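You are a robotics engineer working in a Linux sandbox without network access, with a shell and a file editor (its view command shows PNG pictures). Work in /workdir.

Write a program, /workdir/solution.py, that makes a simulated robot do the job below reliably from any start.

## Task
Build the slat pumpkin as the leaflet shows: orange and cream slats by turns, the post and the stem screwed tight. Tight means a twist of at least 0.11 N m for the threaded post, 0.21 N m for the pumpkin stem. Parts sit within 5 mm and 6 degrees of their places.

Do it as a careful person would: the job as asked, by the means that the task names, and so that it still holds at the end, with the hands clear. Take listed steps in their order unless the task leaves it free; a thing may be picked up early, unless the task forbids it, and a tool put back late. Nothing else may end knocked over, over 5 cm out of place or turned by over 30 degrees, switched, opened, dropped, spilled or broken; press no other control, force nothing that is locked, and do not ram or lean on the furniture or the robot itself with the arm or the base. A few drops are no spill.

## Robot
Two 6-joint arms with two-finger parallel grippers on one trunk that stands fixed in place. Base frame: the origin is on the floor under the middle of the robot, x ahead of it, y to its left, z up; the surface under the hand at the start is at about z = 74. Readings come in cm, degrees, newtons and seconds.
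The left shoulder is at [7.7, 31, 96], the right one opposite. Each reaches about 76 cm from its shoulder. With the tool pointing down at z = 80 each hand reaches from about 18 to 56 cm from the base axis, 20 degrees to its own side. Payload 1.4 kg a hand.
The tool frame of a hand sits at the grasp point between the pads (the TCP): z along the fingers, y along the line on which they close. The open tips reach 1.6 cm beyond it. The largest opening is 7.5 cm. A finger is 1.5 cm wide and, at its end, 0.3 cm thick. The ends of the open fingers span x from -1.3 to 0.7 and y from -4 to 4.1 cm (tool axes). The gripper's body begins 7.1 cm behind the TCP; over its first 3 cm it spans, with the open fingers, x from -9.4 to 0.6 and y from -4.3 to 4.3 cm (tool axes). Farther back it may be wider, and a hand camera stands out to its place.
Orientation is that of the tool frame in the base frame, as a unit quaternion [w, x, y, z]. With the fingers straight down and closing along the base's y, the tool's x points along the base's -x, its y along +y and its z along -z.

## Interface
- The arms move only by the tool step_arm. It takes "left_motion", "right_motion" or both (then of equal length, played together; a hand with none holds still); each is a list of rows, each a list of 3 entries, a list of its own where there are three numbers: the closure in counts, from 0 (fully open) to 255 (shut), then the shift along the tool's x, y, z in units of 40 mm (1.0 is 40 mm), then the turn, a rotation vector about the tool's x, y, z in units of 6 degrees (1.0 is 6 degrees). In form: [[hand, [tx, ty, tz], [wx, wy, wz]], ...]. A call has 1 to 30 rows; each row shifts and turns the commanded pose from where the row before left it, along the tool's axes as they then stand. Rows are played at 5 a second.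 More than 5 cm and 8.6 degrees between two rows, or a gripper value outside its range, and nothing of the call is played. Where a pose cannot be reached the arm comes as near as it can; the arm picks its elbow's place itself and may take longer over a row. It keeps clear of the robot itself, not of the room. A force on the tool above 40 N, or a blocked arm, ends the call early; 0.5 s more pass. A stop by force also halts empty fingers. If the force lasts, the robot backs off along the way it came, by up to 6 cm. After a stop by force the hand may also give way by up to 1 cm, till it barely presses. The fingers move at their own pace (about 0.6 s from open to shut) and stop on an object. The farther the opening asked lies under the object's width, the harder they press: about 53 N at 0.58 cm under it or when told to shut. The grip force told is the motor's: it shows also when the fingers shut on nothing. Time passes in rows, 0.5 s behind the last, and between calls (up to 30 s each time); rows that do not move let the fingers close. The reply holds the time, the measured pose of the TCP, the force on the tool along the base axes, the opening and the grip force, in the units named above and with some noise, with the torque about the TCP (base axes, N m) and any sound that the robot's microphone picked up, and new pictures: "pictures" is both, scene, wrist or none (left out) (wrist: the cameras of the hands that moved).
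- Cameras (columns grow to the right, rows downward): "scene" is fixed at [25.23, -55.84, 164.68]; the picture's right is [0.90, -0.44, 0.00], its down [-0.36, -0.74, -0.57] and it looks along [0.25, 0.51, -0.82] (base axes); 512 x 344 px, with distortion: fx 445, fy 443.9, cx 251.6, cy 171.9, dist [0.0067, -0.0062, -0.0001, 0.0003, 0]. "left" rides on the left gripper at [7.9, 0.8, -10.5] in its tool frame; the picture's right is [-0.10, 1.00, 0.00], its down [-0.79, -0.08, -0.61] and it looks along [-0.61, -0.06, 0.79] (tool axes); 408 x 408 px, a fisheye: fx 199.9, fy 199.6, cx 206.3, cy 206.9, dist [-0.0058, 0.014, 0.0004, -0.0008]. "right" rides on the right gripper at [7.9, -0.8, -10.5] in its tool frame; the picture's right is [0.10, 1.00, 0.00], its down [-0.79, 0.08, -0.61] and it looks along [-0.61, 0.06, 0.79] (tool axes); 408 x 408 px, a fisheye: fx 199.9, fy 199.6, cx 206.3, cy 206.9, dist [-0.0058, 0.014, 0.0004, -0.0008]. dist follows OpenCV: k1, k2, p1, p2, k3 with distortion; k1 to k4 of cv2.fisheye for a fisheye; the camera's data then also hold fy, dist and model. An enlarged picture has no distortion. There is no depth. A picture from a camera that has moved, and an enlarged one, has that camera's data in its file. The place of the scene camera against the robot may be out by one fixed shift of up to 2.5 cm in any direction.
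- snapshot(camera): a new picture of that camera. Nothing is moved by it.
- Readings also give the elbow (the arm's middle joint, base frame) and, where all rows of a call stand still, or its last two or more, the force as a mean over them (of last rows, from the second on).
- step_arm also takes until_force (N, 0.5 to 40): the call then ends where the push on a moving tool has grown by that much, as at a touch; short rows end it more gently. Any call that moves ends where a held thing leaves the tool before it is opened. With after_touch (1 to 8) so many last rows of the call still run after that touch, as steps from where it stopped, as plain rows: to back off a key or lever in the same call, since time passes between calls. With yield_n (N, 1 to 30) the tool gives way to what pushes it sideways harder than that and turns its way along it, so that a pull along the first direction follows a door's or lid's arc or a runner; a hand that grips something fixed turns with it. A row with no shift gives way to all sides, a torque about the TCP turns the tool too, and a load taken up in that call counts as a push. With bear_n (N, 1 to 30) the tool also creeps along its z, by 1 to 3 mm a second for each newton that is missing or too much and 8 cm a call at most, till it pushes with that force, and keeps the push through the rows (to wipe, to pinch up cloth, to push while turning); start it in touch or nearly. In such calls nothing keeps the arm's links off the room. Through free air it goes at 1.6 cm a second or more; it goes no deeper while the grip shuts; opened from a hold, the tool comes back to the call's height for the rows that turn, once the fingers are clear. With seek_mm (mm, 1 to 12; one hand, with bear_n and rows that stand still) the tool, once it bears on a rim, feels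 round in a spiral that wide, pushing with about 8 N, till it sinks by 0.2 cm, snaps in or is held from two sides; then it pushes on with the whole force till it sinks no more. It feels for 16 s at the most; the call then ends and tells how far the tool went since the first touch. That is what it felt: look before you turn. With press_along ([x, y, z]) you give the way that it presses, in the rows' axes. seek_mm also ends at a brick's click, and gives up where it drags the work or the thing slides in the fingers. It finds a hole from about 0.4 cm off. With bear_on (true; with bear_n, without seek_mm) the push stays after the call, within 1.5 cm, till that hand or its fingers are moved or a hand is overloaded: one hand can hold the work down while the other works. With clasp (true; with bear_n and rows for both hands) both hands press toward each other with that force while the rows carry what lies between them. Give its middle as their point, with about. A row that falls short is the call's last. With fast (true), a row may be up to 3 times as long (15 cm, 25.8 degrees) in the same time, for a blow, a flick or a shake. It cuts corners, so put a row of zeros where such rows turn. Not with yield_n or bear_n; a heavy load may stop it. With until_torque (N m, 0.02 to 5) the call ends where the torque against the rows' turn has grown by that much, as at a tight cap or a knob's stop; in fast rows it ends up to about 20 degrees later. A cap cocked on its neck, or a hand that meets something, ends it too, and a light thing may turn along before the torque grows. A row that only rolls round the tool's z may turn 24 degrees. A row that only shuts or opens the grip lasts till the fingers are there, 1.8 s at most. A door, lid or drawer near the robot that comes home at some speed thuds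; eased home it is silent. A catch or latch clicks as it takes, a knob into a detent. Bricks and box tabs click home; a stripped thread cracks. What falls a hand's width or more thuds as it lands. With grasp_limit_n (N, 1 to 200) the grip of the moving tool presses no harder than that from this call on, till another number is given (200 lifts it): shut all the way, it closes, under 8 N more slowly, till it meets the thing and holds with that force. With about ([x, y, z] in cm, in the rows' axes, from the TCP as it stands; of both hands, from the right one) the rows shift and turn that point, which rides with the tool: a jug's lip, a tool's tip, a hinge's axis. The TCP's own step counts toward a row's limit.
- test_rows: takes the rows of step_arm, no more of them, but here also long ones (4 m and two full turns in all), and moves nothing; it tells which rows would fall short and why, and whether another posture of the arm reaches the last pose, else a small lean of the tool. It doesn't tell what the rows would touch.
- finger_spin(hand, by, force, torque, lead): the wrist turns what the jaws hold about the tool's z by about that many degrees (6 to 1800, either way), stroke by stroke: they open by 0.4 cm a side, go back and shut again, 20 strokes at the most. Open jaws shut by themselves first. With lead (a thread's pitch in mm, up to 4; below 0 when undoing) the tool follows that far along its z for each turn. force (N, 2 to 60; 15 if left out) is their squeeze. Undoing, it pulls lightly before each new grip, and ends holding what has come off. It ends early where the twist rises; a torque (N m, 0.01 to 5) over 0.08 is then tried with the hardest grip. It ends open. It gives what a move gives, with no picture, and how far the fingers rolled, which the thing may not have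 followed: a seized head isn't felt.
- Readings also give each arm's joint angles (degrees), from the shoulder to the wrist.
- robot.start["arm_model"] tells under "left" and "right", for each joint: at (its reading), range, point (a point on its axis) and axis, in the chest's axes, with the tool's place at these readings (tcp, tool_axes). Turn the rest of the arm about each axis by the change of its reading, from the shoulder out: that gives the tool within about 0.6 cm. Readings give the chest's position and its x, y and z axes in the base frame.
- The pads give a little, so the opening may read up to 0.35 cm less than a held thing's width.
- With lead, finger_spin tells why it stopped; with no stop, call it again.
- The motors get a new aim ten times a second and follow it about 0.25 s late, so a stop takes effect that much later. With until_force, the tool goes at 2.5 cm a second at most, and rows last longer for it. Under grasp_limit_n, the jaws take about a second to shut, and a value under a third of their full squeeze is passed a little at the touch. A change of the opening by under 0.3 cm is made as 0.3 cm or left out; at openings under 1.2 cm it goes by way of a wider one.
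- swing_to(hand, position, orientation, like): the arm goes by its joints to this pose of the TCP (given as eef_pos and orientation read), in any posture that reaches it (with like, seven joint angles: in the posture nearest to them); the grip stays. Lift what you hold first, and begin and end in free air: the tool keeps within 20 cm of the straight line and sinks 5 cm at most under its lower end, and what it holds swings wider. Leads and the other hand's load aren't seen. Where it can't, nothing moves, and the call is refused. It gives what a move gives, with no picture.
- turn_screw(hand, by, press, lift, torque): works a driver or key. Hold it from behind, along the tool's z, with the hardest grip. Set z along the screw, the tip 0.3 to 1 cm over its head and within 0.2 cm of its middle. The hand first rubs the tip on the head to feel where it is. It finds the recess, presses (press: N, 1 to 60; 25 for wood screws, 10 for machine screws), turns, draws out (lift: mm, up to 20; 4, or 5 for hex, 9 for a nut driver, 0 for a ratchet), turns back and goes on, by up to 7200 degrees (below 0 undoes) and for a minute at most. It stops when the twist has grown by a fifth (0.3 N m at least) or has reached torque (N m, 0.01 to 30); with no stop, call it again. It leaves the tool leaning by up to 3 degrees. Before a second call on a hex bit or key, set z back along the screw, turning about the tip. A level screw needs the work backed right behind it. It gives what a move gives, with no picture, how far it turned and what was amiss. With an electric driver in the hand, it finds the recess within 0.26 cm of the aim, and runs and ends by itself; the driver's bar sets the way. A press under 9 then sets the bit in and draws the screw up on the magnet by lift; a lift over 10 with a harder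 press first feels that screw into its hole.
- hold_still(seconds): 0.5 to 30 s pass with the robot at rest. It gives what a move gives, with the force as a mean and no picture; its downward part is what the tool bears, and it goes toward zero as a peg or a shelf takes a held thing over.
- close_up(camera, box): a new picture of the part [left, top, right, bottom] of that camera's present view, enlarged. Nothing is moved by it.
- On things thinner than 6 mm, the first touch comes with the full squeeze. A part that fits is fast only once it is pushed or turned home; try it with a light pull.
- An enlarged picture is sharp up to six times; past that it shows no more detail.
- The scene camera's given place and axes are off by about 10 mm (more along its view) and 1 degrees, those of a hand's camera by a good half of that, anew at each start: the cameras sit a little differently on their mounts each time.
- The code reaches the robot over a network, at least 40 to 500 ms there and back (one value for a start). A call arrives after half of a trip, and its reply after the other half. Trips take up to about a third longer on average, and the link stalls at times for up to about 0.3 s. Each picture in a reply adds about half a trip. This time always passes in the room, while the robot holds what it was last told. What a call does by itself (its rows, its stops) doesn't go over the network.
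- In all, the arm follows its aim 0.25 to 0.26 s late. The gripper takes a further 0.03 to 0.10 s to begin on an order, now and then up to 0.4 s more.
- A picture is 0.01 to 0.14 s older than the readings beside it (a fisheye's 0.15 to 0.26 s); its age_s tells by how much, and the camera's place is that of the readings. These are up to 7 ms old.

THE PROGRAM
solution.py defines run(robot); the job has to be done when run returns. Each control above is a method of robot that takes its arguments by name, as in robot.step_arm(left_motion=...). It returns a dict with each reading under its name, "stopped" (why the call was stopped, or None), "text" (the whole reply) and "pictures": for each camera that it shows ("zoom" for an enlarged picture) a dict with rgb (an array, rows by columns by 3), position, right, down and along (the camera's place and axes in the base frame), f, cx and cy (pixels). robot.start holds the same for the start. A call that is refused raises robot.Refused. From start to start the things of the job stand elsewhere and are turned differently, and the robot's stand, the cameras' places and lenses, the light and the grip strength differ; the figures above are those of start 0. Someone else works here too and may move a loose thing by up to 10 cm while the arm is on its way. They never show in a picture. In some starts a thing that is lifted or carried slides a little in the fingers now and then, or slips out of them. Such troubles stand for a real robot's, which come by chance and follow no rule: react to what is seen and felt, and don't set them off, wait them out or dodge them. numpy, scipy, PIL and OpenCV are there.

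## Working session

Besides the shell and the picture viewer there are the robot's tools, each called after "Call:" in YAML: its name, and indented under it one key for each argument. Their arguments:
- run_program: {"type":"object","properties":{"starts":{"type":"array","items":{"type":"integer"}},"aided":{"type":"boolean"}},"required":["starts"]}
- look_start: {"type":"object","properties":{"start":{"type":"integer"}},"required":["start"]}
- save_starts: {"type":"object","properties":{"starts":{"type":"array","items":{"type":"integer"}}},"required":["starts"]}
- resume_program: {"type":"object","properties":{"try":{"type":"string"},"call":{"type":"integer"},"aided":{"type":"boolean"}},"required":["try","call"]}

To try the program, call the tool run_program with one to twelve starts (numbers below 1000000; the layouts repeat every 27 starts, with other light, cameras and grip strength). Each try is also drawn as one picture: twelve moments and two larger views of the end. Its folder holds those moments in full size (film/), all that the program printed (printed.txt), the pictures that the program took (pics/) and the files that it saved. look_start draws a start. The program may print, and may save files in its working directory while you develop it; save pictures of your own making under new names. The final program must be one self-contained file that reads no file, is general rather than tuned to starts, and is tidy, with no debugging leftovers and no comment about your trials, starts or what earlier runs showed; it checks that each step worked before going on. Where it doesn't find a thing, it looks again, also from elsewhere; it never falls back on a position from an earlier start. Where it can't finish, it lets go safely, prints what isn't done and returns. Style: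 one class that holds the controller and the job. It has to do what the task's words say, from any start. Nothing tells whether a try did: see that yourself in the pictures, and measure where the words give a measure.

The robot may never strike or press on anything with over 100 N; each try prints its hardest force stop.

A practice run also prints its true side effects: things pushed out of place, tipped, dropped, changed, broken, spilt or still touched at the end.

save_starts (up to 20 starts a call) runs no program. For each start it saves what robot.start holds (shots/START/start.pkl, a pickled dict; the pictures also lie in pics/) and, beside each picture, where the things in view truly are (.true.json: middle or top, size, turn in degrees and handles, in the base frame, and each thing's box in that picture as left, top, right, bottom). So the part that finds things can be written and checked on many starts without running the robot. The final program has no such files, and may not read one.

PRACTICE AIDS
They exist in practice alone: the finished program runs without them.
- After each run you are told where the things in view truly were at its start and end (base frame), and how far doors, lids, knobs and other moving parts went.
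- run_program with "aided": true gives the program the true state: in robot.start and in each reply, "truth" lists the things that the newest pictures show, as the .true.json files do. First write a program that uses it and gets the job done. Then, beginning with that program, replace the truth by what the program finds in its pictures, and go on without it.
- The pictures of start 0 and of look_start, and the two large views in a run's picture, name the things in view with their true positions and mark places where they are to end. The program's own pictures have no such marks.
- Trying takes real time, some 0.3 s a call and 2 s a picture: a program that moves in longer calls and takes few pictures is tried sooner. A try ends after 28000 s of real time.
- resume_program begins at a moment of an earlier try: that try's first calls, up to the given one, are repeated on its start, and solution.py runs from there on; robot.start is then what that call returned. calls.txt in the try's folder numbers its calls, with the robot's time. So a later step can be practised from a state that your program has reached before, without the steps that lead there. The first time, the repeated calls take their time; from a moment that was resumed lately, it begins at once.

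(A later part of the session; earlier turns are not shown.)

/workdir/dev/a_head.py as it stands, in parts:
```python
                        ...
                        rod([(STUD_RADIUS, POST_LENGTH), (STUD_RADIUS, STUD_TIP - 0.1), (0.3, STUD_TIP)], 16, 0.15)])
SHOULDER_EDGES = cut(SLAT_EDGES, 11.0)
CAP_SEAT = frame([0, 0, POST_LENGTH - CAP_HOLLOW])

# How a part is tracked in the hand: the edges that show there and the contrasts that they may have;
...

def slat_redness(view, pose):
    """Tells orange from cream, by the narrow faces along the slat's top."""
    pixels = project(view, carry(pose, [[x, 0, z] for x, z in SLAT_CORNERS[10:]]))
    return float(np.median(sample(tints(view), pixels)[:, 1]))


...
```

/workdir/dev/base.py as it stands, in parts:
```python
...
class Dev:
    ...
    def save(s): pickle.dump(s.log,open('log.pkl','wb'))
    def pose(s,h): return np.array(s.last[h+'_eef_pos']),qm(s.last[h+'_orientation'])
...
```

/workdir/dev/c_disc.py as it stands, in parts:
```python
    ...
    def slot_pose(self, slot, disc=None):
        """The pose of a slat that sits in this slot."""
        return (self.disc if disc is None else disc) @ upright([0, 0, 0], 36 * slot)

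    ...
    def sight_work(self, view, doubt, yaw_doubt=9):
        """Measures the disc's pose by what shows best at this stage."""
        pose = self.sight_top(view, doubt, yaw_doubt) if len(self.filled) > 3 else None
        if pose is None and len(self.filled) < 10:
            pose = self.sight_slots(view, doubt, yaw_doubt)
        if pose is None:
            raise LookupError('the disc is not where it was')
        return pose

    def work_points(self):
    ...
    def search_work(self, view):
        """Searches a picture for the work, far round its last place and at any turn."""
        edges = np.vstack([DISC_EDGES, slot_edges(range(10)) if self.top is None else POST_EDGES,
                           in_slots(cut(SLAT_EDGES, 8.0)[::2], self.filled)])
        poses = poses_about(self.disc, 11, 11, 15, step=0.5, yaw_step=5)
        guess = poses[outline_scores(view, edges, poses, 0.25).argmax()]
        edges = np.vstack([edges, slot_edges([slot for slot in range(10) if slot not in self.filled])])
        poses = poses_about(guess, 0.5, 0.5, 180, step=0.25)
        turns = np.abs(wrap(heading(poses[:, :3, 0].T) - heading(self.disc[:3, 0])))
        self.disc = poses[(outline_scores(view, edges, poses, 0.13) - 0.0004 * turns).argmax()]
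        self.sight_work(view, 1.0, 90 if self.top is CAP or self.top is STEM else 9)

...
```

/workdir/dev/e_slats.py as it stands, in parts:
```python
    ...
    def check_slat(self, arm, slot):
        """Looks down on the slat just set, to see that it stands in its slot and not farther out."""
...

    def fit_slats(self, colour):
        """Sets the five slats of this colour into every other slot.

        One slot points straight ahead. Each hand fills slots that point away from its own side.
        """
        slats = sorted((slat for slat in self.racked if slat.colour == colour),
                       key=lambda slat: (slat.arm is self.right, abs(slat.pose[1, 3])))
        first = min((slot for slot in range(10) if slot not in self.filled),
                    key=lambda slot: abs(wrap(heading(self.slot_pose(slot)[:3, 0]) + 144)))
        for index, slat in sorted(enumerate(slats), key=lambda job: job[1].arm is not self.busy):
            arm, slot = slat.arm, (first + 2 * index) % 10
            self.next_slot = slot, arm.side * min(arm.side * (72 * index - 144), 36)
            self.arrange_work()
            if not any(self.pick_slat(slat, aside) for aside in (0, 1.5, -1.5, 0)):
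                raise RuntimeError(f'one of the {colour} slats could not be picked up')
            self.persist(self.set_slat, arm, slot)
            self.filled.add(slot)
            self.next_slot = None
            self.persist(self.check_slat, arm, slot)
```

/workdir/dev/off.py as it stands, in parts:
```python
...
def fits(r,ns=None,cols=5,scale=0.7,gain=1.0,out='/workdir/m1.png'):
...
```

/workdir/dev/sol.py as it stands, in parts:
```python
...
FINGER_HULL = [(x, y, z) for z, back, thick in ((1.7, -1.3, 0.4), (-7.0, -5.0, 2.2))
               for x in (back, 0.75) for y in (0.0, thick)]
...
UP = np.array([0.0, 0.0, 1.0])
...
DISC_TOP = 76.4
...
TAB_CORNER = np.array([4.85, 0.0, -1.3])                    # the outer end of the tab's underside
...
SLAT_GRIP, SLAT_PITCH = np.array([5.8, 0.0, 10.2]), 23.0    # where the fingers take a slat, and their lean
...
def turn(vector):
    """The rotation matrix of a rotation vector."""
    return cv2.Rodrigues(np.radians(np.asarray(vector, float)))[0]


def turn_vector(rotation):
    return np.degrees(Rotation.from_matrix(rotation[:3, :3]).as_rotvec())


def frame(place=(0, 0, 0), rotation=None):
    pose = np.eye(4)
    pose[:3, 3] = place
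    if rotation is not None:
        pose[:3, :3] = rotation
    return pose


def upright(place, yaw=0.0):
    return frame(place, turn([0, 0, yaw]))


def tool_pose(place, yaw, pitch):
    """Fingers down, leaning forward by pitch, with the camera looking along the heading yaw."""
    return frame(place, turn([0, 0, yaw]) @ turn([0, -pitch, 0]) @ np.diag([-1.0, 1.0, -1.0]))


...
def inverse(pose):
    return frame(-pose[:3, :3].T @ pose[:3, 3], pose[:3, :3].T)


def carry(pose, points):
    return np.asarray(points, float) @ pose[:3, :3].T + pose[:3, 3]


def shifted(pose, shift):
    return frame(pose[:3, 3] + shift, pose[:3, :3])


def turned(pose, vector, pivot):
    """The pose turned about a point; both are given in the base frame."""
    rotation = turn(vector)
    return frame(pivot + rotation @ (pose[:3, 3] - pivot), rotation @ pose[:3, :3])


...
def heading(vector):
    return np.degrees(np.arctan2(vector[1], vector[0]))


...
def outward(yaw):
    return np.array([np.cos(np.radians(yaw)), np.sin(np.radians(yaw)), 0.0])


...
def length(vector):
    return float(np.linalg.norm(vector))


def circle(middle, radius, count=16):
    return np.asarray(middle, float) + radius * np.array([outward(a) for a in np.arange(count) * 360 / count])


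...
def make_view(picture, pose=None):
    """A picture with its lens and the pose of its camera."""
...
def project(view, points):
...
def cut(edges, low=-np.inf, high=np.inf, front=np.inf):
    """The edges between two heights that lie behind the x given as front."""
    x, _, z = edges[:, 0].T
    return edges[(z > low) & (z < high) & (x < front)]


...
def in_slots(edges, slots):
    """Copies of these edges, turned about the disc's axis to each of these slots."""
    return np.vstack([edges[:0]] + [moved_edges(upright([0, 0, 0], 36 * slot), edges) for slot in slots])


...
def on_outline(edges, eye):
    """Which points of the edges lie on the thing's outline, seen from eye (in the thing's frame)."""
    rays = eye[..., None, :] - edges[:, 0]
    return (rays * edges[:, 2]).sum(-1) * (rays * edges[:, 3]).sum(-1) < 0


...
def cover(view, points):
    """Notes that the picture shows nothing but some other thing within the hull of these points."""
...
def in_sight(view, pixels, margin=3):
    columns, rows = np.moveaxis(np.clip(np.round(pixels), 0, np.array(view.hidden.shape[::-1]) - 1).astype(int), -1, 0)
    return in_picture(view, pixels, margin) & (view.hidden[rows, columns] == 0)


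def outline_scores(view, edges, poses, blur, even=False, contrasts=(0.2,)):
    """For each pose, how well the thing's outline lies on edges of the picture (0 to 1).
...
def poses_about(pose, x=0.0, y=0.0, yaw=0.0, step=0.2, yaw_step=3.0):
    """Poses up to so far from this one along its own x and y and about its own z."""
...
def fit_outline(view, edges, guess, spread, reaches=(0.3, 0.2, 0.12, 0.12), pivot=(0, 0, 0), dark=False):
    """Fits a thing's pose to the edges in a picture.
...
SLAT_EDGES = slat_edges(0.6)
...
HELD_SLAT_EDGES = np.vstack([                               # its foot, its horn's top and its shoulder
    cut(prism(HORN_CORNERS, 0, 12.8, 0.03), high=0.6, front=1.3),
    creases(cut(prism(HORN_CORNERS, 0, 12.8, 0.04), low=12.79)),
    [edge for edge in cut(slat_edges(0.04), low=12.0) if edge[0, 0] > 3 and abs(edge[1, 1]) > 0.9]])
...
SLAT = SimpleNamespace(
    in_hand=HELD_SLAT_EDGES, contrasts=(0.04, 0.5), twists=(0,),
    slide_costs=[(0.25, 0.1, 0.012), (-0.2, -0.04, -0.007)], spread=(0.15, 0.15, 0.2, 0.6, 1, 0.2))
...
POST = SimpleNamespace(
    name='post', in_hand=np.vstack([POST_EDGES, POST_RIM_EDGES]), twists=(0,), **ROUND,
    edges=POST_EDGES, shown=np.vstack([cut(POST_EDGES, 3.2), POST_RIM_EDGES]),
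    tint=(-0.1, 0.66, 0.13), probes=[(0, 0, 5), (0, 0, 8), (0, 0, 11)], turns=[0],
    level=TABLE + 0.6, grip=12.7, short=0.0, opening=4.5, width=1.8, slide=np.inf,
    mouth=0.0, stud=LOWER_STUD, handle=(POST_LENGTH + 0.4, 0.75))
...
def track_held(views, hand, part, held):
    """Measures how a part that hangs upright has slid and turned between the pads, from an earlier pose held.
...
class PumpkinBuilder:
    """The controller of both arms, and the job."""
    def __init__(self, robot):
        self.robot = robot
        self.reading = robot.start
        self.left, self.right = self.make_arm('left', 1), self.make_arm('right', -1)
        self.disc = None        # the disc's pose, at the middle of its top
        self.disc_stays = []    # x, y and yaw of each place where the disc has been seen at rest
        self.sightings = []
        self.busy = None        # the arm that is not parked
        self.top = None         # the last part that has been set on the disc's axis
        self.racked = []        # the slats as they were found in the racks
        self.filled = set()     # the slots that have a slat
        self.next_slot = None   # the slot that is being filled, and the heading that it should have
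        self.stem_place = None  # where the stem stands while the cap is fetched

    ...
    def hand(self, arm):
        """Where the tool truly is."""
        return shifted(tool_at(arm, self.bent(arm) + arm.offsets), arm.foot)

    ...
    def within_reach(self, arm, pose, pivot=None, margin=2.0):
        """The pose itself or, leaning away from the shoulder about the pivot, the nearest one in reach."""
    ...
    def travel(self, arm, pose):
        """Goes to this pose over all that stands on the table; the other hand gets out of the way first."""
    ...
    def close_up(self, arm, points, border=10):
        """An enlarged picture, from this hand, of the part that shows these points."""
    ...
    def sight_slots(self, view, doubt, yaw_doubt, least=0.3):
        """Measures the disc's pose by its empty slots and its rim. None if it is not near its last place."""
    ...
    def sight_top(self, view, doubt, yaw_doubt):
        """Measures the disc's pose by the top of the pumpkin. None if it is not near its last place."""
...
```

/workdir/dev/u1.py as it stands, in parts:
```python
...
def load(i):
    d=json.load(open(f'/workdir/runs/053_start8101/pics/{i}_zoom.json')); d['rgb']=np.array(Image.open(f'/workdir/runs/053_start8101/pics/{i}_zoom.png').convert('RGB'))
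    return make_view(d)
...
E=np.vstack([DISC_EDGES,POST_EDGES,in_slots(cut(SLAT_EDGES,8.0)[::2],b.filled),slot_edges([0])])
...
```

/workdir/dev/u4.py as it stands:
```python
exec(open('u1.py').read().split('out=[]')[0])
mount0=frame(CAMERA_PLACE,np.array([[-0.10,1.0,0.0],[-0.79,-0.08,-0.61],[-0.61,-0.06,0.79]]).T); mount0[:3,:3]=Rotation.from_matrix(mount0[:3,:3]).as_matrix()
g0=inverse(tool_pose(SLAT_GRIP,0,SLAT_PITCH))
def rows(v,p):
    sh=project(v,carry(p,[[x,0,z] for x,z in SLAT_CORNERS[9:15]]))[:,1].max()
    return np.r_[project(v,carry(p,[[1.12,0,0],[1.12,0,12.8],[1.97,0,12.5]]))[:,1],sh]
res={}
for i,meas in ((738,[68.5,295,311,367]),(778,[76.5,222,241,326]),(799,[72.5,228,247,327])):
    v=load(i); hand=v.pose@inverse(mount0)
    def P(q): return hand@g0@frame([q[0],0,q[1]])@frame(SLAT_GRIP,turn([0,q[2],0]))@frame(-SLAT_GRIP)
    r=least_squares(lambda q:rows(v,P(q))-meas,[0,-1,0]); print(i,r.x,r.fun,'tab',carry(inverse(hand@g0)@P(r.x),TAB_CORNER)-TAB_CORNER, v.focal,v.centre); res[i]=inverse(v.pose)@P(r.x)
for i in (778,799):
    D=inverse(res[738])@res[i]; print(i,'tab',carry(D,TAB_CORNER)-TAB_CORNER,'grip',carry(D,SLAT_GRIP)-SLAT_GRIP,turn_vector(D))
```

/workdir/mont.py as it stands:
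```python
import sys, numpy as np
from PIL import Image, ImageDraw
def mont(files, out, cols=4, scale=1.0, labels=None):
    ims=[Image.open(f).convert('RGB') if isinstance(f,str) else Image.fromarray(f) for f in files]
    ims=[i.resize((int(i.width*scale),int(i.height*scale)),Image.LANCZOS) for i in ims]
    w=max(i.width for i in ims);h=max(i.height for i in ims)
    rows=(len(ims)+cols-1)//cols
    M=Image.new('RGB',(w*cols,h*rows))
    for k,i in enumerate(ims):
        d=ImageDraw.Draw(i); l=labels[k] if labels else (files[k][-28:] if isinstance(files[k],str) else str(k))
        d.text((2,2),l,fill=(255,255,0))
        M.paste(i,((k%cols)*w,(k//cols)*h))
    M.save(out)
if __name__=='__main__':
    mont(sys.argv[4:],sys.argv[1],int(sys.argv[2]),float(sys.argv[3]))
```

```bash
cd /workdir/dev; cat > u5.py <<'E'
exec(open('u4.py').read().split('for i in (778,799)')[0])
out=[]
def draw(a,p):
    im=cv2.resize(a.rgb.astype(np.uint8),None,fx=2,fy=2,interpolation=cv2.INTER_CUBIC); E=np.vstack([SLAT_EDGES,HELD_SLAT_EDGES[::3]])
    e=E[on_outline(E,carry(inverse(p),a.pose[:3,3]))]
    for x,y in project(a,carry(p,e[:,0])): cv2.circle(im,(int(2*x+1),int(2*y+1)),1,(0,255,0),-1)
    out.append(im[100:780,320:480])
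v=load(738); p=v.pose@res[738]
ps=np.array([p@frame(SLAT_GRIP+[0,y,0],turn([r,0,0]))@frame(-SLAT_GRIP) for y in np.arange(-1,1,0.04) for r in np.arange(-4,4,0.4)])
s=outline_scores(v,HELD_SLAT_EDGES,ps,0.08,True,(0.04,0.5)); p=ps[s.argmax()]; print(s.max())
p,sh,_=fit_outline(v,HELD_SLAT_EDGES,p,(0.1,0.2,0.1,1,0.5,0.5),(0.1,0.08),pivot=SLAT_GRIP); print(sh)
mount=inverse(p@inverse(g0))@v.pose; draw(v,p); np.save('/tmp/mount.npy',mount)
for i,j in ((738,740),(778,780),(799,801),(811,813),(824,827)):
    a,v=load(i),load(j); a.pose=v.pose; hand=v.pose@inverse(mount)
    h=track_held([a,v],hand,SLAT,g0); D=inverse(g0)@h
    print(i,j,h is not g0,'tab',carry(D,TAB_CORNER)-TAB_CORNER,turn_vector(D),'tcp in slat',inverse(h)[:3,3]); draw(a,hand@h)
    if i in(799,811):
        L=np.array([(x,z,l) for x in np.arange(-1,1.1,0.15) for z in np.arange(-3.2,0.5,0.1) for l in np.arange(-20,10,1.0)])
        R={l:frame(SLAT_GRIP,turn([0,l,0]))@frame(-SLAT_GRIP) for l in set(L[:,2])}
        ps=np.array([hand@g0@frame([x,0,z])@R[l] for x,z,l in L])
        s=np.mean([outline_scores(w,HELD_SLAT_EDGES,ps,0.08,True,(0.04,0.5)) for w in (a,v)],0)
        for z in np.arange(-3,0.5,0.4): m=np.abs(L[:,1]-z)<0.2; k=np.nonzero(m)[0][s[m].argmax()]; print('  z',L[k],s[k].round(3))
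Image.fromarray(np.hstack(out)).save('/workdir/m1.png')
E
time python3 u5.py
```

```text
738 [-0.7  -0.08 -1.79] [ 0.03  2.59 -3.46  0.8 ] tab [-0.34  0.   -0.1 ] [307.8 307.8] [196.2 326.5]
778 [-0.36 -2.24 -7.56] [-0.    0.25 -0.32  0.08] tab [ 1.16  0.   -2.26] [312.8 312.8] [196.1 328.6]
799 [-0.34 -2.18 -6.21] [-0.01  0.76 -0.98  0.24] tab [ 0.91 -0.   -2.22] [312.8 312.8] [196.1 328.6]
0.5384626022172972
0.8943089430894309
738 740 True tab [ 0.02  0.04 -0.06] [ 0.19  0.12 -0.01] tcp in slat [ 5.75 -0.   10.26]
778 780 True tab [ 1.37  0.03 -2.1 ] [ 0.14 -5.74 -0.  ] tcp in slat [ 5.79  0.   12.28]
799 801 True tab [0.28 0.12 0.02] [ 0.56 -1.28 -0.03] tcp in slat [ 5.78 -0.01 10.16]
  z [ 0.95 -3.   -2.  ] 0.518
  z [ 0.65 -2.6  -3.  ] 0.534
  z [ 0.35 -2.1  -4.  ] 0.534
  z [ 0.05 -1.7  -5.  ] 0.493
  z [ 1.1 -1.3  3. ] 0.457
  z [ 1.1 -1.2  3. ] 0.464
  z [  0.65  -0.8  -19.  ] 0.435
  z [ 1.1 -0.4  2. ] 0.424
  z [-0.1  0.2 -2. ] 0.444
811 813 True tab [ 1.18 -0.02 -2.34] [-0.02 -3.51 -0.  ] tcp in slat [ 5.47  0.01 12.53]
  z [-0.4 -3.   9. ] 0.488
  z [ 0.65 -2.6  -3.  ] 0.518
  z [ 0.5 -2.3 -4. ] 0.524
  z [ 0.2 -1.9 -5. ] 0.49
  z [ 0.35 -1.6  -9.  ] 0.457
  z [ 1.1 -1.2  3. ] 0.446
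  z [ 1.1 -0.6  4. ] 0.456
  z [ 0.65 -0.3  -4.  ] 0.437
  z [-0.1  0.2 -2. ] 0.428
824 827 True tab [ 1.18  0.04 -2.19] [ 0.18 -4.   -0.  ] tcp in slat [ 5.58  0.   12.38]
real	0m15.756s
user	0m27.767s
sys	0m0.350s
```

View /workdir/m1.png

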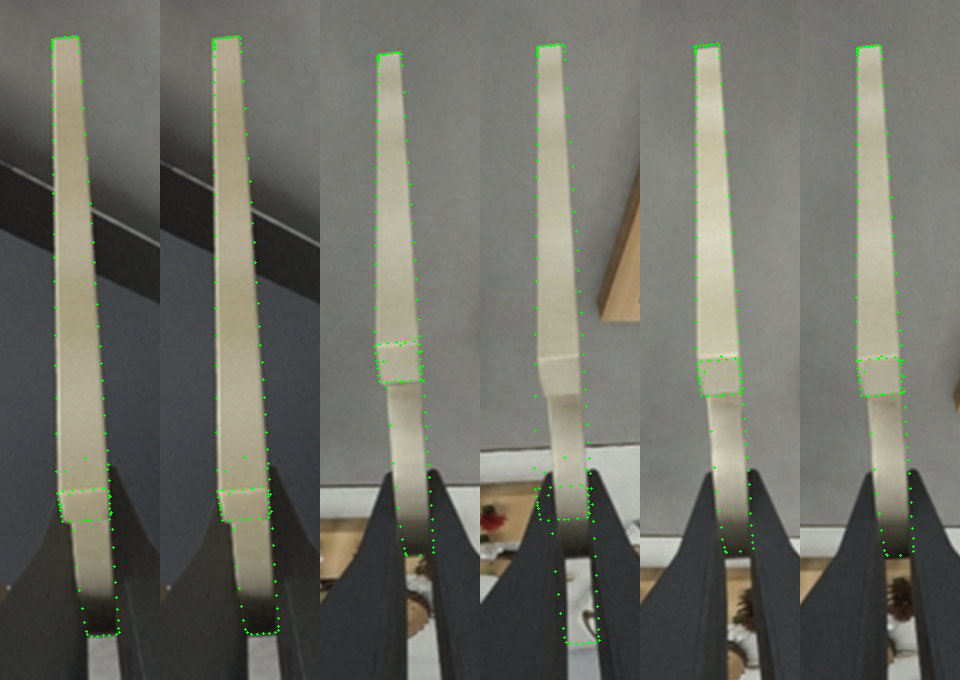

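```bash
cd /workdir/dev; cat > u6.py <<'E'
from sol import *
import pickle,glob,sys
from PIL import Image
np.set_printoptions(precision=2, suppress=True, linewidth=170)
def views(run):
    log=pickle.load(open(run+'/log.pkl','rb')); st=pickle.load(open(run+'/states.pkl','rb'))
    for k,e in enumerate(log):
        if e['control']!='close_up': continue
        s=pickle.loads(st[e['n']]); name=e['kw']['camera']; p=dict(e['pics']['zoom']); p['rgb']=cv2.imdecode(np.frombuffer(p['rgb'],np.uint8),1)
        v=make_view(p,e['arms'][name]['camera']); hand=e['arms'][name]['hand']; half=e['reply'][name+'_width']/2
        for side in (1,-1): cover(v,carry(hand,[[x,side*(half+y),z] for x,y,z in FINGER_HULL]))
        cover(v,carry(hand,[[x,y,-6.5] for x in (-9,1) for y in (-5,5)]))
        yield k,e,s,s[name],v,log
E
cat > u7.py <<'E'
from u6 import *
rng=np.random.default_rng(0)
runs=sorted(glob.glob('/workdir/runs/04[67]_start*'))[int(sys.argv[1])::2]
UPPER=cut(SLAT_EDGES,8.0); R=[]; C=[]
for run in runs:
    for k,e,s,arm,v,log in views(run):
        if 'fit' not in e or e['fit'][1] is None or s['top'] is None or s['top'].name!='post' or len(s['filled'])<1: continue
        filled=set(s['filled']); z=v.pose[2,3]; p=e['fit'][1]
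        if z<105: continue
        if arm.load is not None and len(arm.load)==len(SLAT_EDGES) and len(filled)>3:
            cover(v,carry(e['arms'][arm.name]['hand']@arm.held,SLAT_EDGES[:,0])); h=v.hidden.copy()
            b=PumpkinBuilder.__new__(PumpkinBuilder); b.top=POST; b.filled=filled
            for t in range(3):
                a=rng.uniform(0,360); b.disc=upright(p[:3,3]*[1,1,0]+DISC_TOP*UP+outward(a)*(0.5 if t==0 else rng.uniform(3.5,8)),heading(p[:3,0])+(0 if t==0 else rng.uniform(-18,18))); d=b.disc
                v.hidden=h.copy(); top=b.sight_top(v,2.0,9) if t else p; b.disc=d; q=b.sight_slots(v,2.0,9); v.hidden=h.copy()
                f=lambda q: -1 if q is None else outline_scores(v,in_slots(UPPER,filled),[q],0.15)[0]
                R.append((t,len(filled),f(top),f(q),-1 if q is None else length(q[:2,3]-p[:2,3])))
        elif arm.load is None and s['next_slot'] is None:
            C.append((run[-12:],e['n'],[(sl in filled,outline_scores(v,UPPER,poses_about(p@upright([0,0,0],36*sl),0.2,0.4),0.13).max(),
               in_sight(v,project(v,carry(p@upright([0,0,0],36*sl),UPPER[:,0]))).mean()) for sl in range(10)]))
pickle.dump((R,C),open(f'/tmp/u7_{sys.argv[1]}.pkl','wb'))
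E
export OMP_NUM_THREADS=1; (timeout 500 python3 u7.py 0 & timeout 500 python3 u7.py 1; wait); python3 - <<'E'
import pickle,numpy as np
np.set_printoptions(precision=2, suppress=True, linewidth=170)
R=[];C=[]
for i in (0,1):
    r,c=pickle.load(open(f'/tmp/u7_{i}.pkl','rb')); R+=r; C+=c
R=np.array(R); t=R[R[:,0]==0]; f=R[R[:,0]>0]
print('true',len(t),'top',np.sort(t[:,2])[:8],'slots none',(t[:,3]<0).sum(),np.sort(t[t[:,3]>=0,3])[:12],'off',np.sort(t[:,4])[-5:])
print('false',len(f),'top acc',np.sort(f[f[:,2]>=0,2]),'slots acc',np.sort(f[(f[:,3]>=0)&(f[:,4]>0.8),3]))
a=np.array([x for c in C for x in c[2]]); 
for lo in (0,0.3,0.6):
    m=a[:,2]>=lo; print(len(C),lo,'filled',np.sort(a[m&(a[:,0]>0),1])[:14],'empty',np.sort(a[m&(a[:,0]==0),1])[-14:],np.median(a[m&(a[:,0]==0),1]))
E
```

```text
Traceback (most recent call last):
  File "/workdir/dev/u7.py", line 6, in <module>
    for k,e,s,arm,v,log in views(run):
                           ~~~~~^^^^^
  File "/workdir/dev/u6.py", line 10, in views
    v=make_view(p,e['arms'][name]['camera']); hand=e['arms'][name]['hand']; half=e['reply'][name+'_width']/2
                                                                                 ~~~~~~~~~~^^^^^^^^^^^^^^^
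KeyError: 'left_width'
Traceback (most recent call last):
  File "/workdir/dev/u7.py", line 6, in <module>
    for k,e,s,arm,v,log in views(run):
                           ~~~~~^^^^^
  File "/workdir/dev/u6.py", line 10, in views
    v=make_view(p,e['arms'][name]['camera']); hand=e['arms'][name]['hand']; half=e['reply'][name+'_width']/2
                                                                                 ~~~~~~~~~~^^^^^^^^^^^^^^^
KeyError: 'left_width'
Traceback (most recent call last):
  File "<stdin>", line 5, in <module>
FileNotFoundError: [Errno 2] No such file or directory: '/tmp/u7_0.pkl'
```

```bash
cd /workdir/dev; sed -i "s/half=e\['reply'\]\[name+'_width'\]/half=s['reading'][name+'_width']/" u6.py
cat > u7r.py <<'E'
import pickle,numpy as np
np.set_printoptions(precision=2, suppress=True, linewidth=170)
R=[];C=[]
for i in (0,1):
    r,c=pickle.load(open(f'/tmp/u7_{i}.pkl','rb')); R+=r; C+=c
R=np.array(R); t=R[R[:,0]==0]; f=R[R[:,0]>0]
print('true',len(t),'top',np.sort(t[:,2])[:8],'slots none',(t[:,3]<0).sum(),np.sort(t[t[:,3]>=0,3])[:12],'off',np.sort(t[:,4])[-5:])
print('false',len(f),'top acc',np.sort(f[f[:,2]>=0,2]),'slots acc',np.sort(f[(f[:,3]>=0)&(f[:,4]>0.8),3]))
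a=np.array([x for c in C for x in c[2]]); 
for lo in (0,0.3,0.6):
    m=a[:,2]>=lo; print(len(C),lo,'filled',np.sort(a[m&(a[:,0]>0),1])[:14],'empty',np.sort(a[m&(a[:,0]==0),1])[-14:],np.median(a[m&(a[:,0]==0),1]))
E
export OMP_NUM_THREADS=1; (timeout 540 python3 u7.py 0 & timeout 540 python3 u7.py 1; wait); python3 u7r.py
```

```text
true 130 top [0.29 0.32 0.45 0.46 0.46 0.51 0.52 0.53] slots none 7 [0.22 0.31 0.37 0.38 0.38 0.39 0.42 0.43 0.44 0.45 0.46 0.46] off [0.2  0.2  0.21 0.21 0.23]
false 260 top acc [] slots acc [0.   0.02 0.03 0.04 0.06 0.07 0.12]
248 0 filled [0. 0. 0. 0. 0. 0. 0. 0. 0. 0. 0. 0. 0. 0.] empty [0.28 0.28 0.28 0.28 0.29 0.29 0.29 0.29 0.3  0.3  0.3  0.35 0.36 0.38] 0.11581220184229991
248 0.3 filled [0.   0.   0.01 0.01 0.01 0.01 0.01 0.01 0.01 0.01 0.01 0.01 0.01 0.01] empty [0.28 0.28 0.28 0.28 0.29 0.29 0.29 0.29 0.3  0.3  0.3  0.35 0.36 0.38] 0.11581220184229991
248 0.6 filled [0.01 0.01 0.01 0.01 0.01 0.01 0.01 0.01 0.01 0.01 0.01 0.01 0.01 0.01] empty [0.27 0.27 0.28 0.28 0.28 0.28 0.29 0.29 0.29 0.3  0.3  0.3  0.35 0.38] 0.11546491743806617
```

```bash
cd /workdir/dev; cat > u8.py <<'E'
from u6 import *
runs=sorted(glob.glob('/workdir/runs/04[567]_start*'))[int(sys.argv[1])::2]
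UPPER=cut(SLAT_EDGES,8.0); C=[]
for run in runs:
    for k,e,s,arm,v,log in views(run):
        if 'fit' not in e or e['fit'][1] is None or s['top'] is None or s['top'].name!='post' or len(s['filled'])<1: continue
        filled=set(s['filled']); z=v.pose[2,3]; p=e['fit'][1]
        if z<105 or length(p[:3,3]-s['disc'][:3,3])>4 or arm.load is not None or s['next_slot'] is not None: continue
        C.append((run[-12:],e['n'],v.focal[0],[(sl in filled,outline_scores(v,UPPER,poses_about(p@upright([0,0,0],36*sl),0.2,0.4),0.13).max(),
               in_sight(v,project(v,carry(p@upright([0,0,0],36*sl),UPPER[:,0]))).mean()) for sl in range(10)]))
pickle.dump(C,open(f'/tmp/u8_{sys.argv[1]}.pkl','wb'))
E
export OMP_NUM_THREADS=1; (timeout 540 python3 u8.py 0 & timeout 540 python3 u8.py 1; wait); python3 - <<'E'
import pickle,numpy as np
np.set_printoptions(precision=2, suppress=True, linewidth=170)
C=sum([pickle.load(open(f'/tmp/u8_{i}.pkl','rb')) for i in (0,1)],[])
a=np.array([x for c in C for x in c[3]]); 
for lo in (0,0.6):
    m=a[:,2]>=lo; print(len(C),lo,'filled',np.sort(a[m&(a[:,0]>0),1])[:24],'empty',np.percentile(a[m&(a[:,0]==0),1],[50,75,90,95,99,100]))
w=sorted(C,key=lambda c:min(x[1] for x in c[3] if x[0]))[:10]
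for c in w: print(c[0],c[1],round(c[2]),[(round(x[1],2),round(x[2],1)) for x in c[3] if x[0] and x[1]<0.4],sum(x[0] for x in c[3]))
E
```

```text
300 0 filled [0.21 0.25 0.57 0.57 0.59 0.6  0.61 0.61 0.61 0.61 0.62 0.62 0.62 0.63 0.63 0.63 0.63 0.63 0.63 0.64 0.64 0.64 0.64 0.64] empty [0.12 0.16 0.19 0.23 0.29 0.38]
300 0.6 filled [0.21 0.25 0.57 0.57 0.59 0.6  0.61 0.61 0.61 0.61 0.62 0.62 0.62 0.63 0.63 0.63 0.63 0.63 0.63 0.64 0.64 0.64 0.64 0.64] empty [0.12 0.16 0.19 0.22 0.29 0.38]
045_start121 526 137 [(np.float64(0.21), np.float64(1.0))] 7
/045_start94 592 138 [(np.float64(0.25), np.float64(1.0))] 7
045_start161 572 142 [] 7
045_start116 338 95 [] 3
046_start117 348 95 [] 3
045_start124 626 140 [] 10
045_start107 510 143 [] 7
046_start127 563 142 [] 7
_start280236 537 145 [] 7
045_start114 666 95 [] 10
```

```bash
cd /workdir/dev; tail -3 ../runs/045_start121/out.txt | cut -c1-200; tail -3 ../runs/045_start94/out.txt | cut -c1-200; cat > u9.py <<'E'
from u6 import *
import time
def multi(views,hand,part,held,factors):
    def scores(poses, blur):
        return np.mean([outline_scores(view, part.in_hand, poses, blur, True, part.contrasts) for view in views], 0)
    tcp, across = hand[:3, 3], hand[:3, 1]
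    ahead = np.cross(across, UP) / length(across[:2]); upward = np.cross(ahead, across)
    slides = np.array(np.meshgrid(np.arange(-0.9, 0.76, 0.15), np.arange(-3.0, 0.71, 0.1), np.arange(-20.0, 11))).reshape(3, -1).T
    leaning = {lean: turned(hand @ held, lean * across, tcp) for lean in set(slides[:, 2])}
    poses = np.array([shifted(leaning[lean], x * ahead + z * upward) for x, z, lean in slides])
    S=scores(poses,0.08); res=[]; cache={}
    for f in factors:
        costs = (slides[:, None] * part.slide_costs).max(1)@np.array(f); fits=[]
        for index, k in product(np.argsort(costs - S)[:4], range(len(views))):
            if (index,k) not in cache:
                pose, share, _ = fit_outline(views[k], part.in_hand, poses[index], part.spread,(0.25, 0.15, 0.1, 0.08), pivot=carry(inverse(poses[index]), tcp))
                cache[index,k]=pose,share,scores([pose],0.05)[0]
            fits.append((*cache[index,k],costs[index]))
        pose,share,sc,c=max(fits,key=lambda t:t[2]-t[3])
        D=inverse(held)@(inverse(hand)@pose if share>0.4 else held); res.append((carry(D,TAB_CORNER)-TAB_CORNER)[[0,2]])
    return np.array(res)
F=[(1,1,1),(0.6,0.6,0.6),(0.35,0.35,0.35),(0.5,0,0.5),(0.3,0,0.3),(0.5,-0.5,0.5)]
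if __name__=='__main__':
    runs=sorted(glob.glob('/workdir/runs/04[567]_start*'))[int(sys.argv[1])::2]; C=[]; t0=time.time()
    for run in runs:
        last=[]
        for k,e,s,arm,v,log in views(run):
            last.append(v)
            if 'fit2' in e and len(e['fit2'][0])==len(HELD_SLAT_EDGES) and time.time()-t0<240:
                a=last[-2]; a.hidden[:]=0; v.hidden[:]=0; a.pose=v.pose; hand=e['arms'][arm.name]['hand']
                C.append((run[-12:],e['n'],multi([a,v],hand,SLAT,e['held0'],F)))
    pickle.dump(C,open(f'/tmp/u9_{sys.argv[1]}.pkl','wb'))
E
export OMP_NUM_THREADS=1; (timeout 540 python3 u9.py 0 & timeout 540 python3 u9.py 1; wait); cat > u9r.py <<'E'
from u9 import *
C=sum([pickle.load(open(f'/tmp/u9_{i}.pkl','rb')) for i in (0,1)],[])
A=np.array([c[2] for c in C]); D=np.abs(A-A[:,:1]).max(2); print(len(A),(D>0.5).sum(0))
for c,d in zip(C,D):
    if d.max()>0.5 or c[2][0,1]<-1.2: print(c[0],c[1],c[2].round(1).tolist())
exec(open('u1.py').read().split('out=[]')[0]); mount=np.load('/tmp/mount.npy'); g0=inverse(tool_pose(SLAT_GRIP,0,SLAT_PITCH))
for i,j in ((778,780),(799,801),(811,813),(824,827)):
    a,v=load(i),load(j); a.pose=v.pose
    for dx in (0,0.25,-0.25): print(i,dx,multi([a,v],v.pose@inverse(mount),SLAT,g0@frame([dx,0,0]),F).round(1).tolist())
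E
python3 u9r.py
```

```text
[853 1516] top (array([28.71,  0.94, 91.72]), array([  0.11,  -0.43, 155.3 ]))
[863 1541] twist 2.6 [0.38 0.41 0.42] [28.54  0.81] z 94.24 2.59
[867 1544] top (array([28.49,  0.83, 91.69]), array([  0.11,  -0.25, 164.95]))
[907 1511] top (array([28.68,  0.27, 91.68]), array([ -0.22,  -0.18, 109.4 ]))
[917 1534] twist 1.6 [0.33 0.36 0.35] [28.79  0.9 ] z 94.16 2.58
[921 1538] top (array([28.96,  0.97, 91.68]), array([ -0.21,  -0.22, 123.66]))
210 [0 0 0 0 1 0]
046_start125 504 [[-0.0, -0.0], [-0.0, -0.0], [-0.0, -0.0], [-0.0, -0.0], [-2.5, -0.1], [-0.0, -0.0]]
/045_start94 353 [[2.3, -2.1], [2.3, -2.1], [2.3, -2.1], [2.3, -2.1], [2.3, -2.1], [2.3, -2.3]]
/045_start94 372 [[2.1, -1.8], [2.0, -1.6], [2.0, -1.6], [2.0, -1.6], [2.0, -1.6], [2.0, -1.6]]
/045_start94 396 [[1.9, -1.6], [1.9, -1.6], [1.9, -1.6], [1.9, -1.6], [1.9, -1.6], [1.9, -1.6]]
778 0 [[1.4, -2.1], [1.4, -2.1], [1.4, -2.1], [1.4, -2.1], [1.4, -2.1], [1.4, -2.1]]
778 0.25 [[1.2, -2.4], [1.2, -2.4], [1.2, -2.4], [1.2, -2.4], [1.2, -2.4], [1.2, -2.4]]
778 -0.25 [[1.6, -1.9], [1.6, -1.9], [1.6, -1.9], [1.6, -1.9], [1.6, -1.9], [1.6, -1.9]]
799 0 [[0.3, 0.0], [1.2, -2.2], [1.2, -2.2], [1.2, -2.2], [1.2, -2.2], [1.2, -2.3]]
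799 0.25 [[0.0, -0.0], [1.0, -2.4], [1.0, -2.4], [1.0, -2.4], [1.0, -2.4], [1.0, -2.4]]
799 -0.25 [[0.5, 0.2], [1.4, -2.1], [1.4, -2.1], [1.4, -2.1], [1.4, -2.3], [1.4, -2.3]]
811 0 [[1.2, -2.3], [1.2, -2.3], [1.2, -2.3], [1.2, -2.3], [1.2, -2.3], [1.2, -2.3]]
811 0.25 [[0.2, -0.5], [1.0, -2.6], [1.0, -2.6], [1.0, -2.6], [1.0, -2.6], [1.0, -2.6]]
811 -0.25 [[1.4, -2.1], [1.4, -2.1], [1.4, -2.2], [1.4, -2.2], [1.4, -2.4], [1.6, -2.5]]
824 0 [[1.2, -2.2], [1.2, -2.2], [1.2, -2.2], [1.2, -2.2], [1.2, -2.4], [1.2, -2.4]]
824 0.25 [[1.0, -2.4], [1.0, -2.4], [1.0, -2.4], [1.0, -2.5], [1.0, -2.5], [1.0, -2.5]]
824 -0.25 [[1.4, -2.0], [1.4, -2.0], [1.5, -2.4], [1.5, -2.4], [1.5, -2.4], [1.5, -2.4]]
```

```bash
cd /workdir/dev; cat > u10.py <<'E'
from u6 import *
out=[]
for run,n in (('045_start121',526),('045_start94',592)):
    for k,e,s,arm,v,log in views('/workdir/runs/'+run):
        if e['n']==n:
            p=e['fit'][1]; im=cv2.resize(v.rgb.astype(np.uint8),None,fx=2,fy=2,interpolation=cv2.INTER_CUBIC); E=in_slots(cut(SLAT_EDGES,8.0),s['filled'])
            E=E[on_outline(E,carry(inverse(p),v.pose[:3,3]))]
            for x,y in project(v,carry(p,E[:,0])): cv2.circle(im,(int(2*x+1),int(2*y+1)),1,(0,255,0),-1)
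            out.append(im[:600])
Image.fromarray(np.hstack(out)).save('/workdir/m1.png')
E
python3 u10.py; ls -d ../runs/04[0-4]_*/log.pkl | wc -l; sed -e "s#'/workdir/runs/04\[567\]_start\*'#'/workdir/runs/04[0-7]_start*'#; s#^F=.*#F=[(1,1,1),(0.55,0.5,0.55)]#; s#<240#<420#; s#/tmp/u9_#/tmp/u11_#; s#for run in runs:#for run in [r for r in runs if os.path.exists(r+'/states.pkl') and ('/047' in r or r<'/workdir/runs/045')][::-1]:#; s#^import time#import time,os#" u9.py > u11.py; export OMP_NUM_THREADS=1; (nohup python3 u11.py 0 >/tmp/u11a.txt 2>&1 & nohup python3 u11.py 1 >/tmp/u11b.txt 2>&1 &) ; grep -n "track_held\|check_slat\|sight_work\|sight_slots" d_parts.py e_slats.py c_disc.py | cut -c1-170
```

```text
14
d_parts.py:76:                if not slid_too_far(part, track_held([view], self.hand(arm), part, held)):
d_parts.py:152:        arm.held = track_held([view], self.hand(arm), part, arm.held)
d_parts.py:154:        return carry(self.sight_work(view, 1.6), [0, 0, part.stud - part.mouth])
d_parts.py:222:            self.sight_work(self.close_up(arm, self.work_points(), 2), 1.2, 90 if part is STEM else 18)
d_parts.py:295:        if self.sight_work(self.close_up(arm, self.work_points(), 4), 1.4)[2, 3] > DISC_TOP + 0.45:
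e_slats.py:64:        arm.held = track_held([earlier, view], self.hand(arm), SLAT, gripped)
e_slats.py:137:            from_above = self.sight_work(look(self.work_points()), 2.0)
e_slats.py:144:            seen = self.sight_slots(look(around), 1.6, 9, 0.18)
e_slats.py:156:    def check_slat(self, arm, slot):
e_slats.py:162:            seat = self.slot_pose(slot, self.sight_work(view, 3.0))
e_slats.py:190:            self.persist(self.check_slat, arm, slot)
c_disc.py:94:    def sight_slots(self, view, doubt, yaw_doubt, least=0.3):
c_disc.py:128:    def sight_work(self, view, doubt, yaw_doubt=9):
c_disc.py:132:            pose = self.sight_slots(view, doubt, yaw_doubt)
c_disc.py:157:        self.sight_work(view, 1.0, 90 if self.top is CAP or self.top is STEM else 9)
c_disc.py:167:                self.sight_work(self.close_up(arm, self.work_points(), 4), 1.0)
c_disc.py:201:        self.sight_work(self.close_up(arm, self.work_points(), 2), 1.6)
c_disc.py:214:        self.sight_work(self.close_up(arm, self.work_points(), 6), 2.4, 15)
```

View /workdir/m1.png

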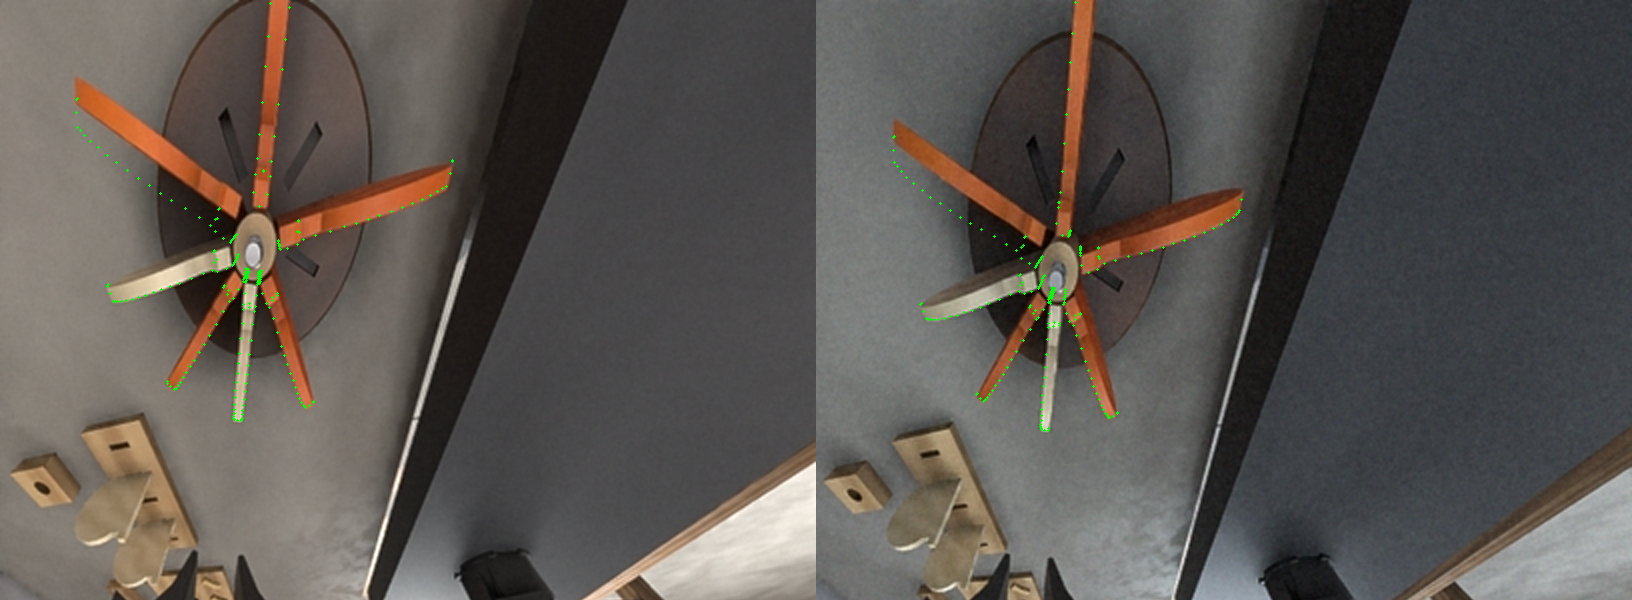

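```bash
cd /workdir/dev; mkdir -p ../dev_bak_053b; cp [a-f]_*.py ../dev_bak_053b/; python3 - <<'E'
import re
a=open('a_head.py').read()
a=a.replace("""SHOULDER_EDGES = cut(SLAT_EDGES, 11.0)
""","""SHOULDER_EDGES = cut(SLAT_EDGES, 11.0)
UPPER_SLAT_EDGES = cut(SLAT_EDGES, 8.0)
""")
a=a.replace('''def slat_redness(view, pose):''','''def slat_stands(view, seat):
    """Whether a picture from above shows a slat at this seat; until the cap is on, it may lean sideways."""
    poses = [pose @ frame(rotation=turn([lean, 0, 0])) for pose in poses_about(seat, 0.2) for lean in range(-6, 7)]
    return outline_scores(view, UPPER_SLAT_EDGES, poses, 0.13).max() > 0.4


def slat_redness(view, pose):''')
open('a_head.py','w').write(a)
c=open('c_disc.py').read()
c=c.replace("in_slots(cut(SLAT_EDGES, 8.0)[::2], self.filled)","in_slots(UPPER_SLAT_EDGES[::2], self.filled)")
old='''        pose = self.sight_top(view, doubt, yaw_doubt) if len(self.filled) > 3 else None
        if pose is None and len(self.filled) < 10:
            pose = self.sight_slots(view, doubt, yaw_doubt)
        if pose is None:
            raise LookupError('the disc is not where it was')
        return pose
'''
new='''        crowded, last, hidden = len(self.filled) > 3, self.disc, view.hidden.copy()
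        pose = self.sight_top(view, doubt, yaw_doubt) if crowded else None
        if pose is None and len(self.filled) < 10:
            pose = self.sight_slots(view, doubt, yaw_doubt)
            view.hidden = hidden
            if crowded and pose is not None:    # a few slots are easily mistaken; the slats have to bear them out
                if outline_scores(view, in_slots(UPPER_SLAT_EDGES, self.filled), [pose], 0.15)[0] < 0.2:
                    self.disc, pose = last, None
        if pose is None:
            raise LookupError('the disc is not where it was')
        return pose
'''
assert old in c; open('c_disc.py','w').write(c.replace(old,new))
e=open('e_slats.py').read()
old=e[e.index('    def check_slat'):e.index('    def fit_slats')]
new='''    def check_slat(self, arm, slot):
        """Looks down on the work, to see that all slats stand and that the one just set is not farther out."""
        unseen = set(self.filled)
        for swerve in (0, 20, -20):
            self.travel(arm, self.within_reach(arm, self.slot_pose(slot) @ tool_pose([8.5, 0, 25], swerve, 10)))
            view = self.close_up(arm, np.vstack([circle(self.disc[:3, 3] + z * UP, 10) for z in (0, 12)]), 2)
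            disc = self.sight_work(view, 3.0)
            unseen = {other for other in unseen if not slat_stands(view, self.slot_pose(other, disc))}
            seat = self.slot_pose(slot, disc)
            seated = poses_about(seat, 0.4, 0.4)
            astray = [pose @ frame([x, 0, z]) for pose in poses_about(seat, 0, 0.6)
                      for x in np.arange(1.2, 4, 0.2) for z in (0, -TAB_CORNER[2])]
            scores = [outline_scores(view, SLAT_EDGES, poses, 0.13, even=True).max() for poses in (seated, astray)]
            if not unseen and scores[0] > max(0.28, scores[1] - 0.12):
                return
        raise RuntimeError('a slat does not stand in its slot')

'''
open('e_slats.py','w').write(e.replace(old,new))
E
cat [a-y]_*.py > sol2.py; sed -n 140,156p d_parts.py; sed -n 215,226p d_parts.py
sed -e "s#outline_scores(v,UPPER,poses_about(p@upright(\[0,0,0\],36\*sl),0.2,0.4),0.13)#outline_scores(v,UPPER,[q@frame(rotation=turn([l,0,0])) for q in poses_about(p@upright([0,0,0],36*sl),0.2) for l in range(-6,7)],0.13)#; s#04\[567\]_start\*'))#04[0-7]_start*/states.pkl'))#; s#^for run in runs:#for run in [r[:-11] for r in runs]:#" u8.py > u12.py; export OMP_NUM_THREADS=1;  (timeout 540 python3 u12.py 0 & timeout 540 python3 u12.py 1; wait); python3 - <<'E'
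import pickle,numpy as np
np.set_printoptions(precision=2, suppress=True, linewidth=170)
C=sum([pickle.load(open(f'/tmp/u8_{i}.pkl','rb')) for i in (0,1)],[])
a=np.array([x for c in C for x in c[3]]); 
print(len(C),'filled',np.sort(a[(a[:,0]>0),1])[:24],'empty',np.percentile(a[(a[:,0]==0),1],[50,75,90,95,99,100]))
w=sorted(C,key=lambda c:min(x[1] for x in c[3] if x[0]))[:8]
for c in w: print(c[0],c[1],round(c[2]),[(round(float(x[1]),2),round(float(x[2]),1)) for x in c[3] if x[0] and x[1]<0.55],sum(x[0] for x in c[3]))
E
```

```text
        raise RuntimeError(f'the {part.name} could not be picked up')

    # ---- Steps 2, 5 and 6: the parts that go on a stud ----

    def sight_mating(self, arm, part):
        """Measures the held part and the free stud in one picture.

        Gives the place of the part's foot when it just touches the stud.
        """
        if not self.holds(arm):
            raise RuntimeError(f'the {part.name} slipped out')
        view = self.close_up(arm, np.vstack([self.work_points(), carry(self.carried(arm), part.edges[:, 0])]), 6)
        arm.held = track_held([view], self.hand(arm), part, arm.held)
        cover(view, carry(self.carried(arm), part.edges[:, 0]))
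        return carry(self.sight_work(view, 1.6), [0, 0, part.stud - part.mouth])

    def set_on_stud(self, arm, part, yaw):

    def screw_tight(self, arm, part, height, wanted):
        """Turns the part on, stroke by stroke, till it takes the disc along with this twist."""
        def over(up):
            return tool_pose(carry(self.disc, [0, 0, height + up]), self.facing(arm, self.disc[:3, 3]) - 30, 0)

        def sight():
            self.sight_work(self.close_up(arm, self.work_points(), 2), 1.2, 90 if part is STEM else 18)

        opening, press = part.width + 2.0, 0.6
        arm.closure = closure_for(opening)
        if length(gap(self.hand(arm), over(0))[:2]) > 5:
400 filled [0.55 0.58 0.6  0.61 0.61 0.61 0.61 0.62 0.62 0.62 0.62 0.63 0.63 0.63 0.63 0.63 0.64 0.64 0.64 0.64 0.64 0.64 0.64 0.64] empty [0.17 0.2  0.23 0.25 0.29 0.43]
044_start107 504 145 [] 7
045_start161 572 142 [] 7
044_start134 565 142 [] 7
045_start107 510 143 [] 7
045_start124 626 140 [] 10
045_start114 666 95 [] 10
044_start114 626 138 [] 10
045_start141 648 138 [] 10
```

```bash
cd /workdir/dev; while pgrep -f u11.py >/dev/null; do sleep 5; done; cat /tmp/u11a.txt /tmp/u11b.txt | tail -5; python3 - <<'E'
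import pickle,numpy as np
C=sum([pickle.load(open(f'/tmp/u11_{i}.pkl','rb')) for i in (0,1)],[])
A=np.array([c[2] for c in C]); D=np.abs(A-A[:,:1]).max(2); print(len(A),(D>0.5).sum(0),(D>0.25).sum(0))
for c,d in zip(C,D):
    if d.max()>0.25 or c[2][0,1]<-1.2: print(c[0],c[1],c[2].round(1).tolist())
E
```

```text
222 [0 2] [0 2]
/044_start94 668 [[1.2, -1.4], [1.2, -1.4]]
044_start112 440 [[3.0, -2.4], [3.0, -2.4]]
044_start112 471 [[1.9, -2.8], [0.1, 0.2]]
044_start112 497 [[0.3, -2.0], [4.8, -0.5]]
```

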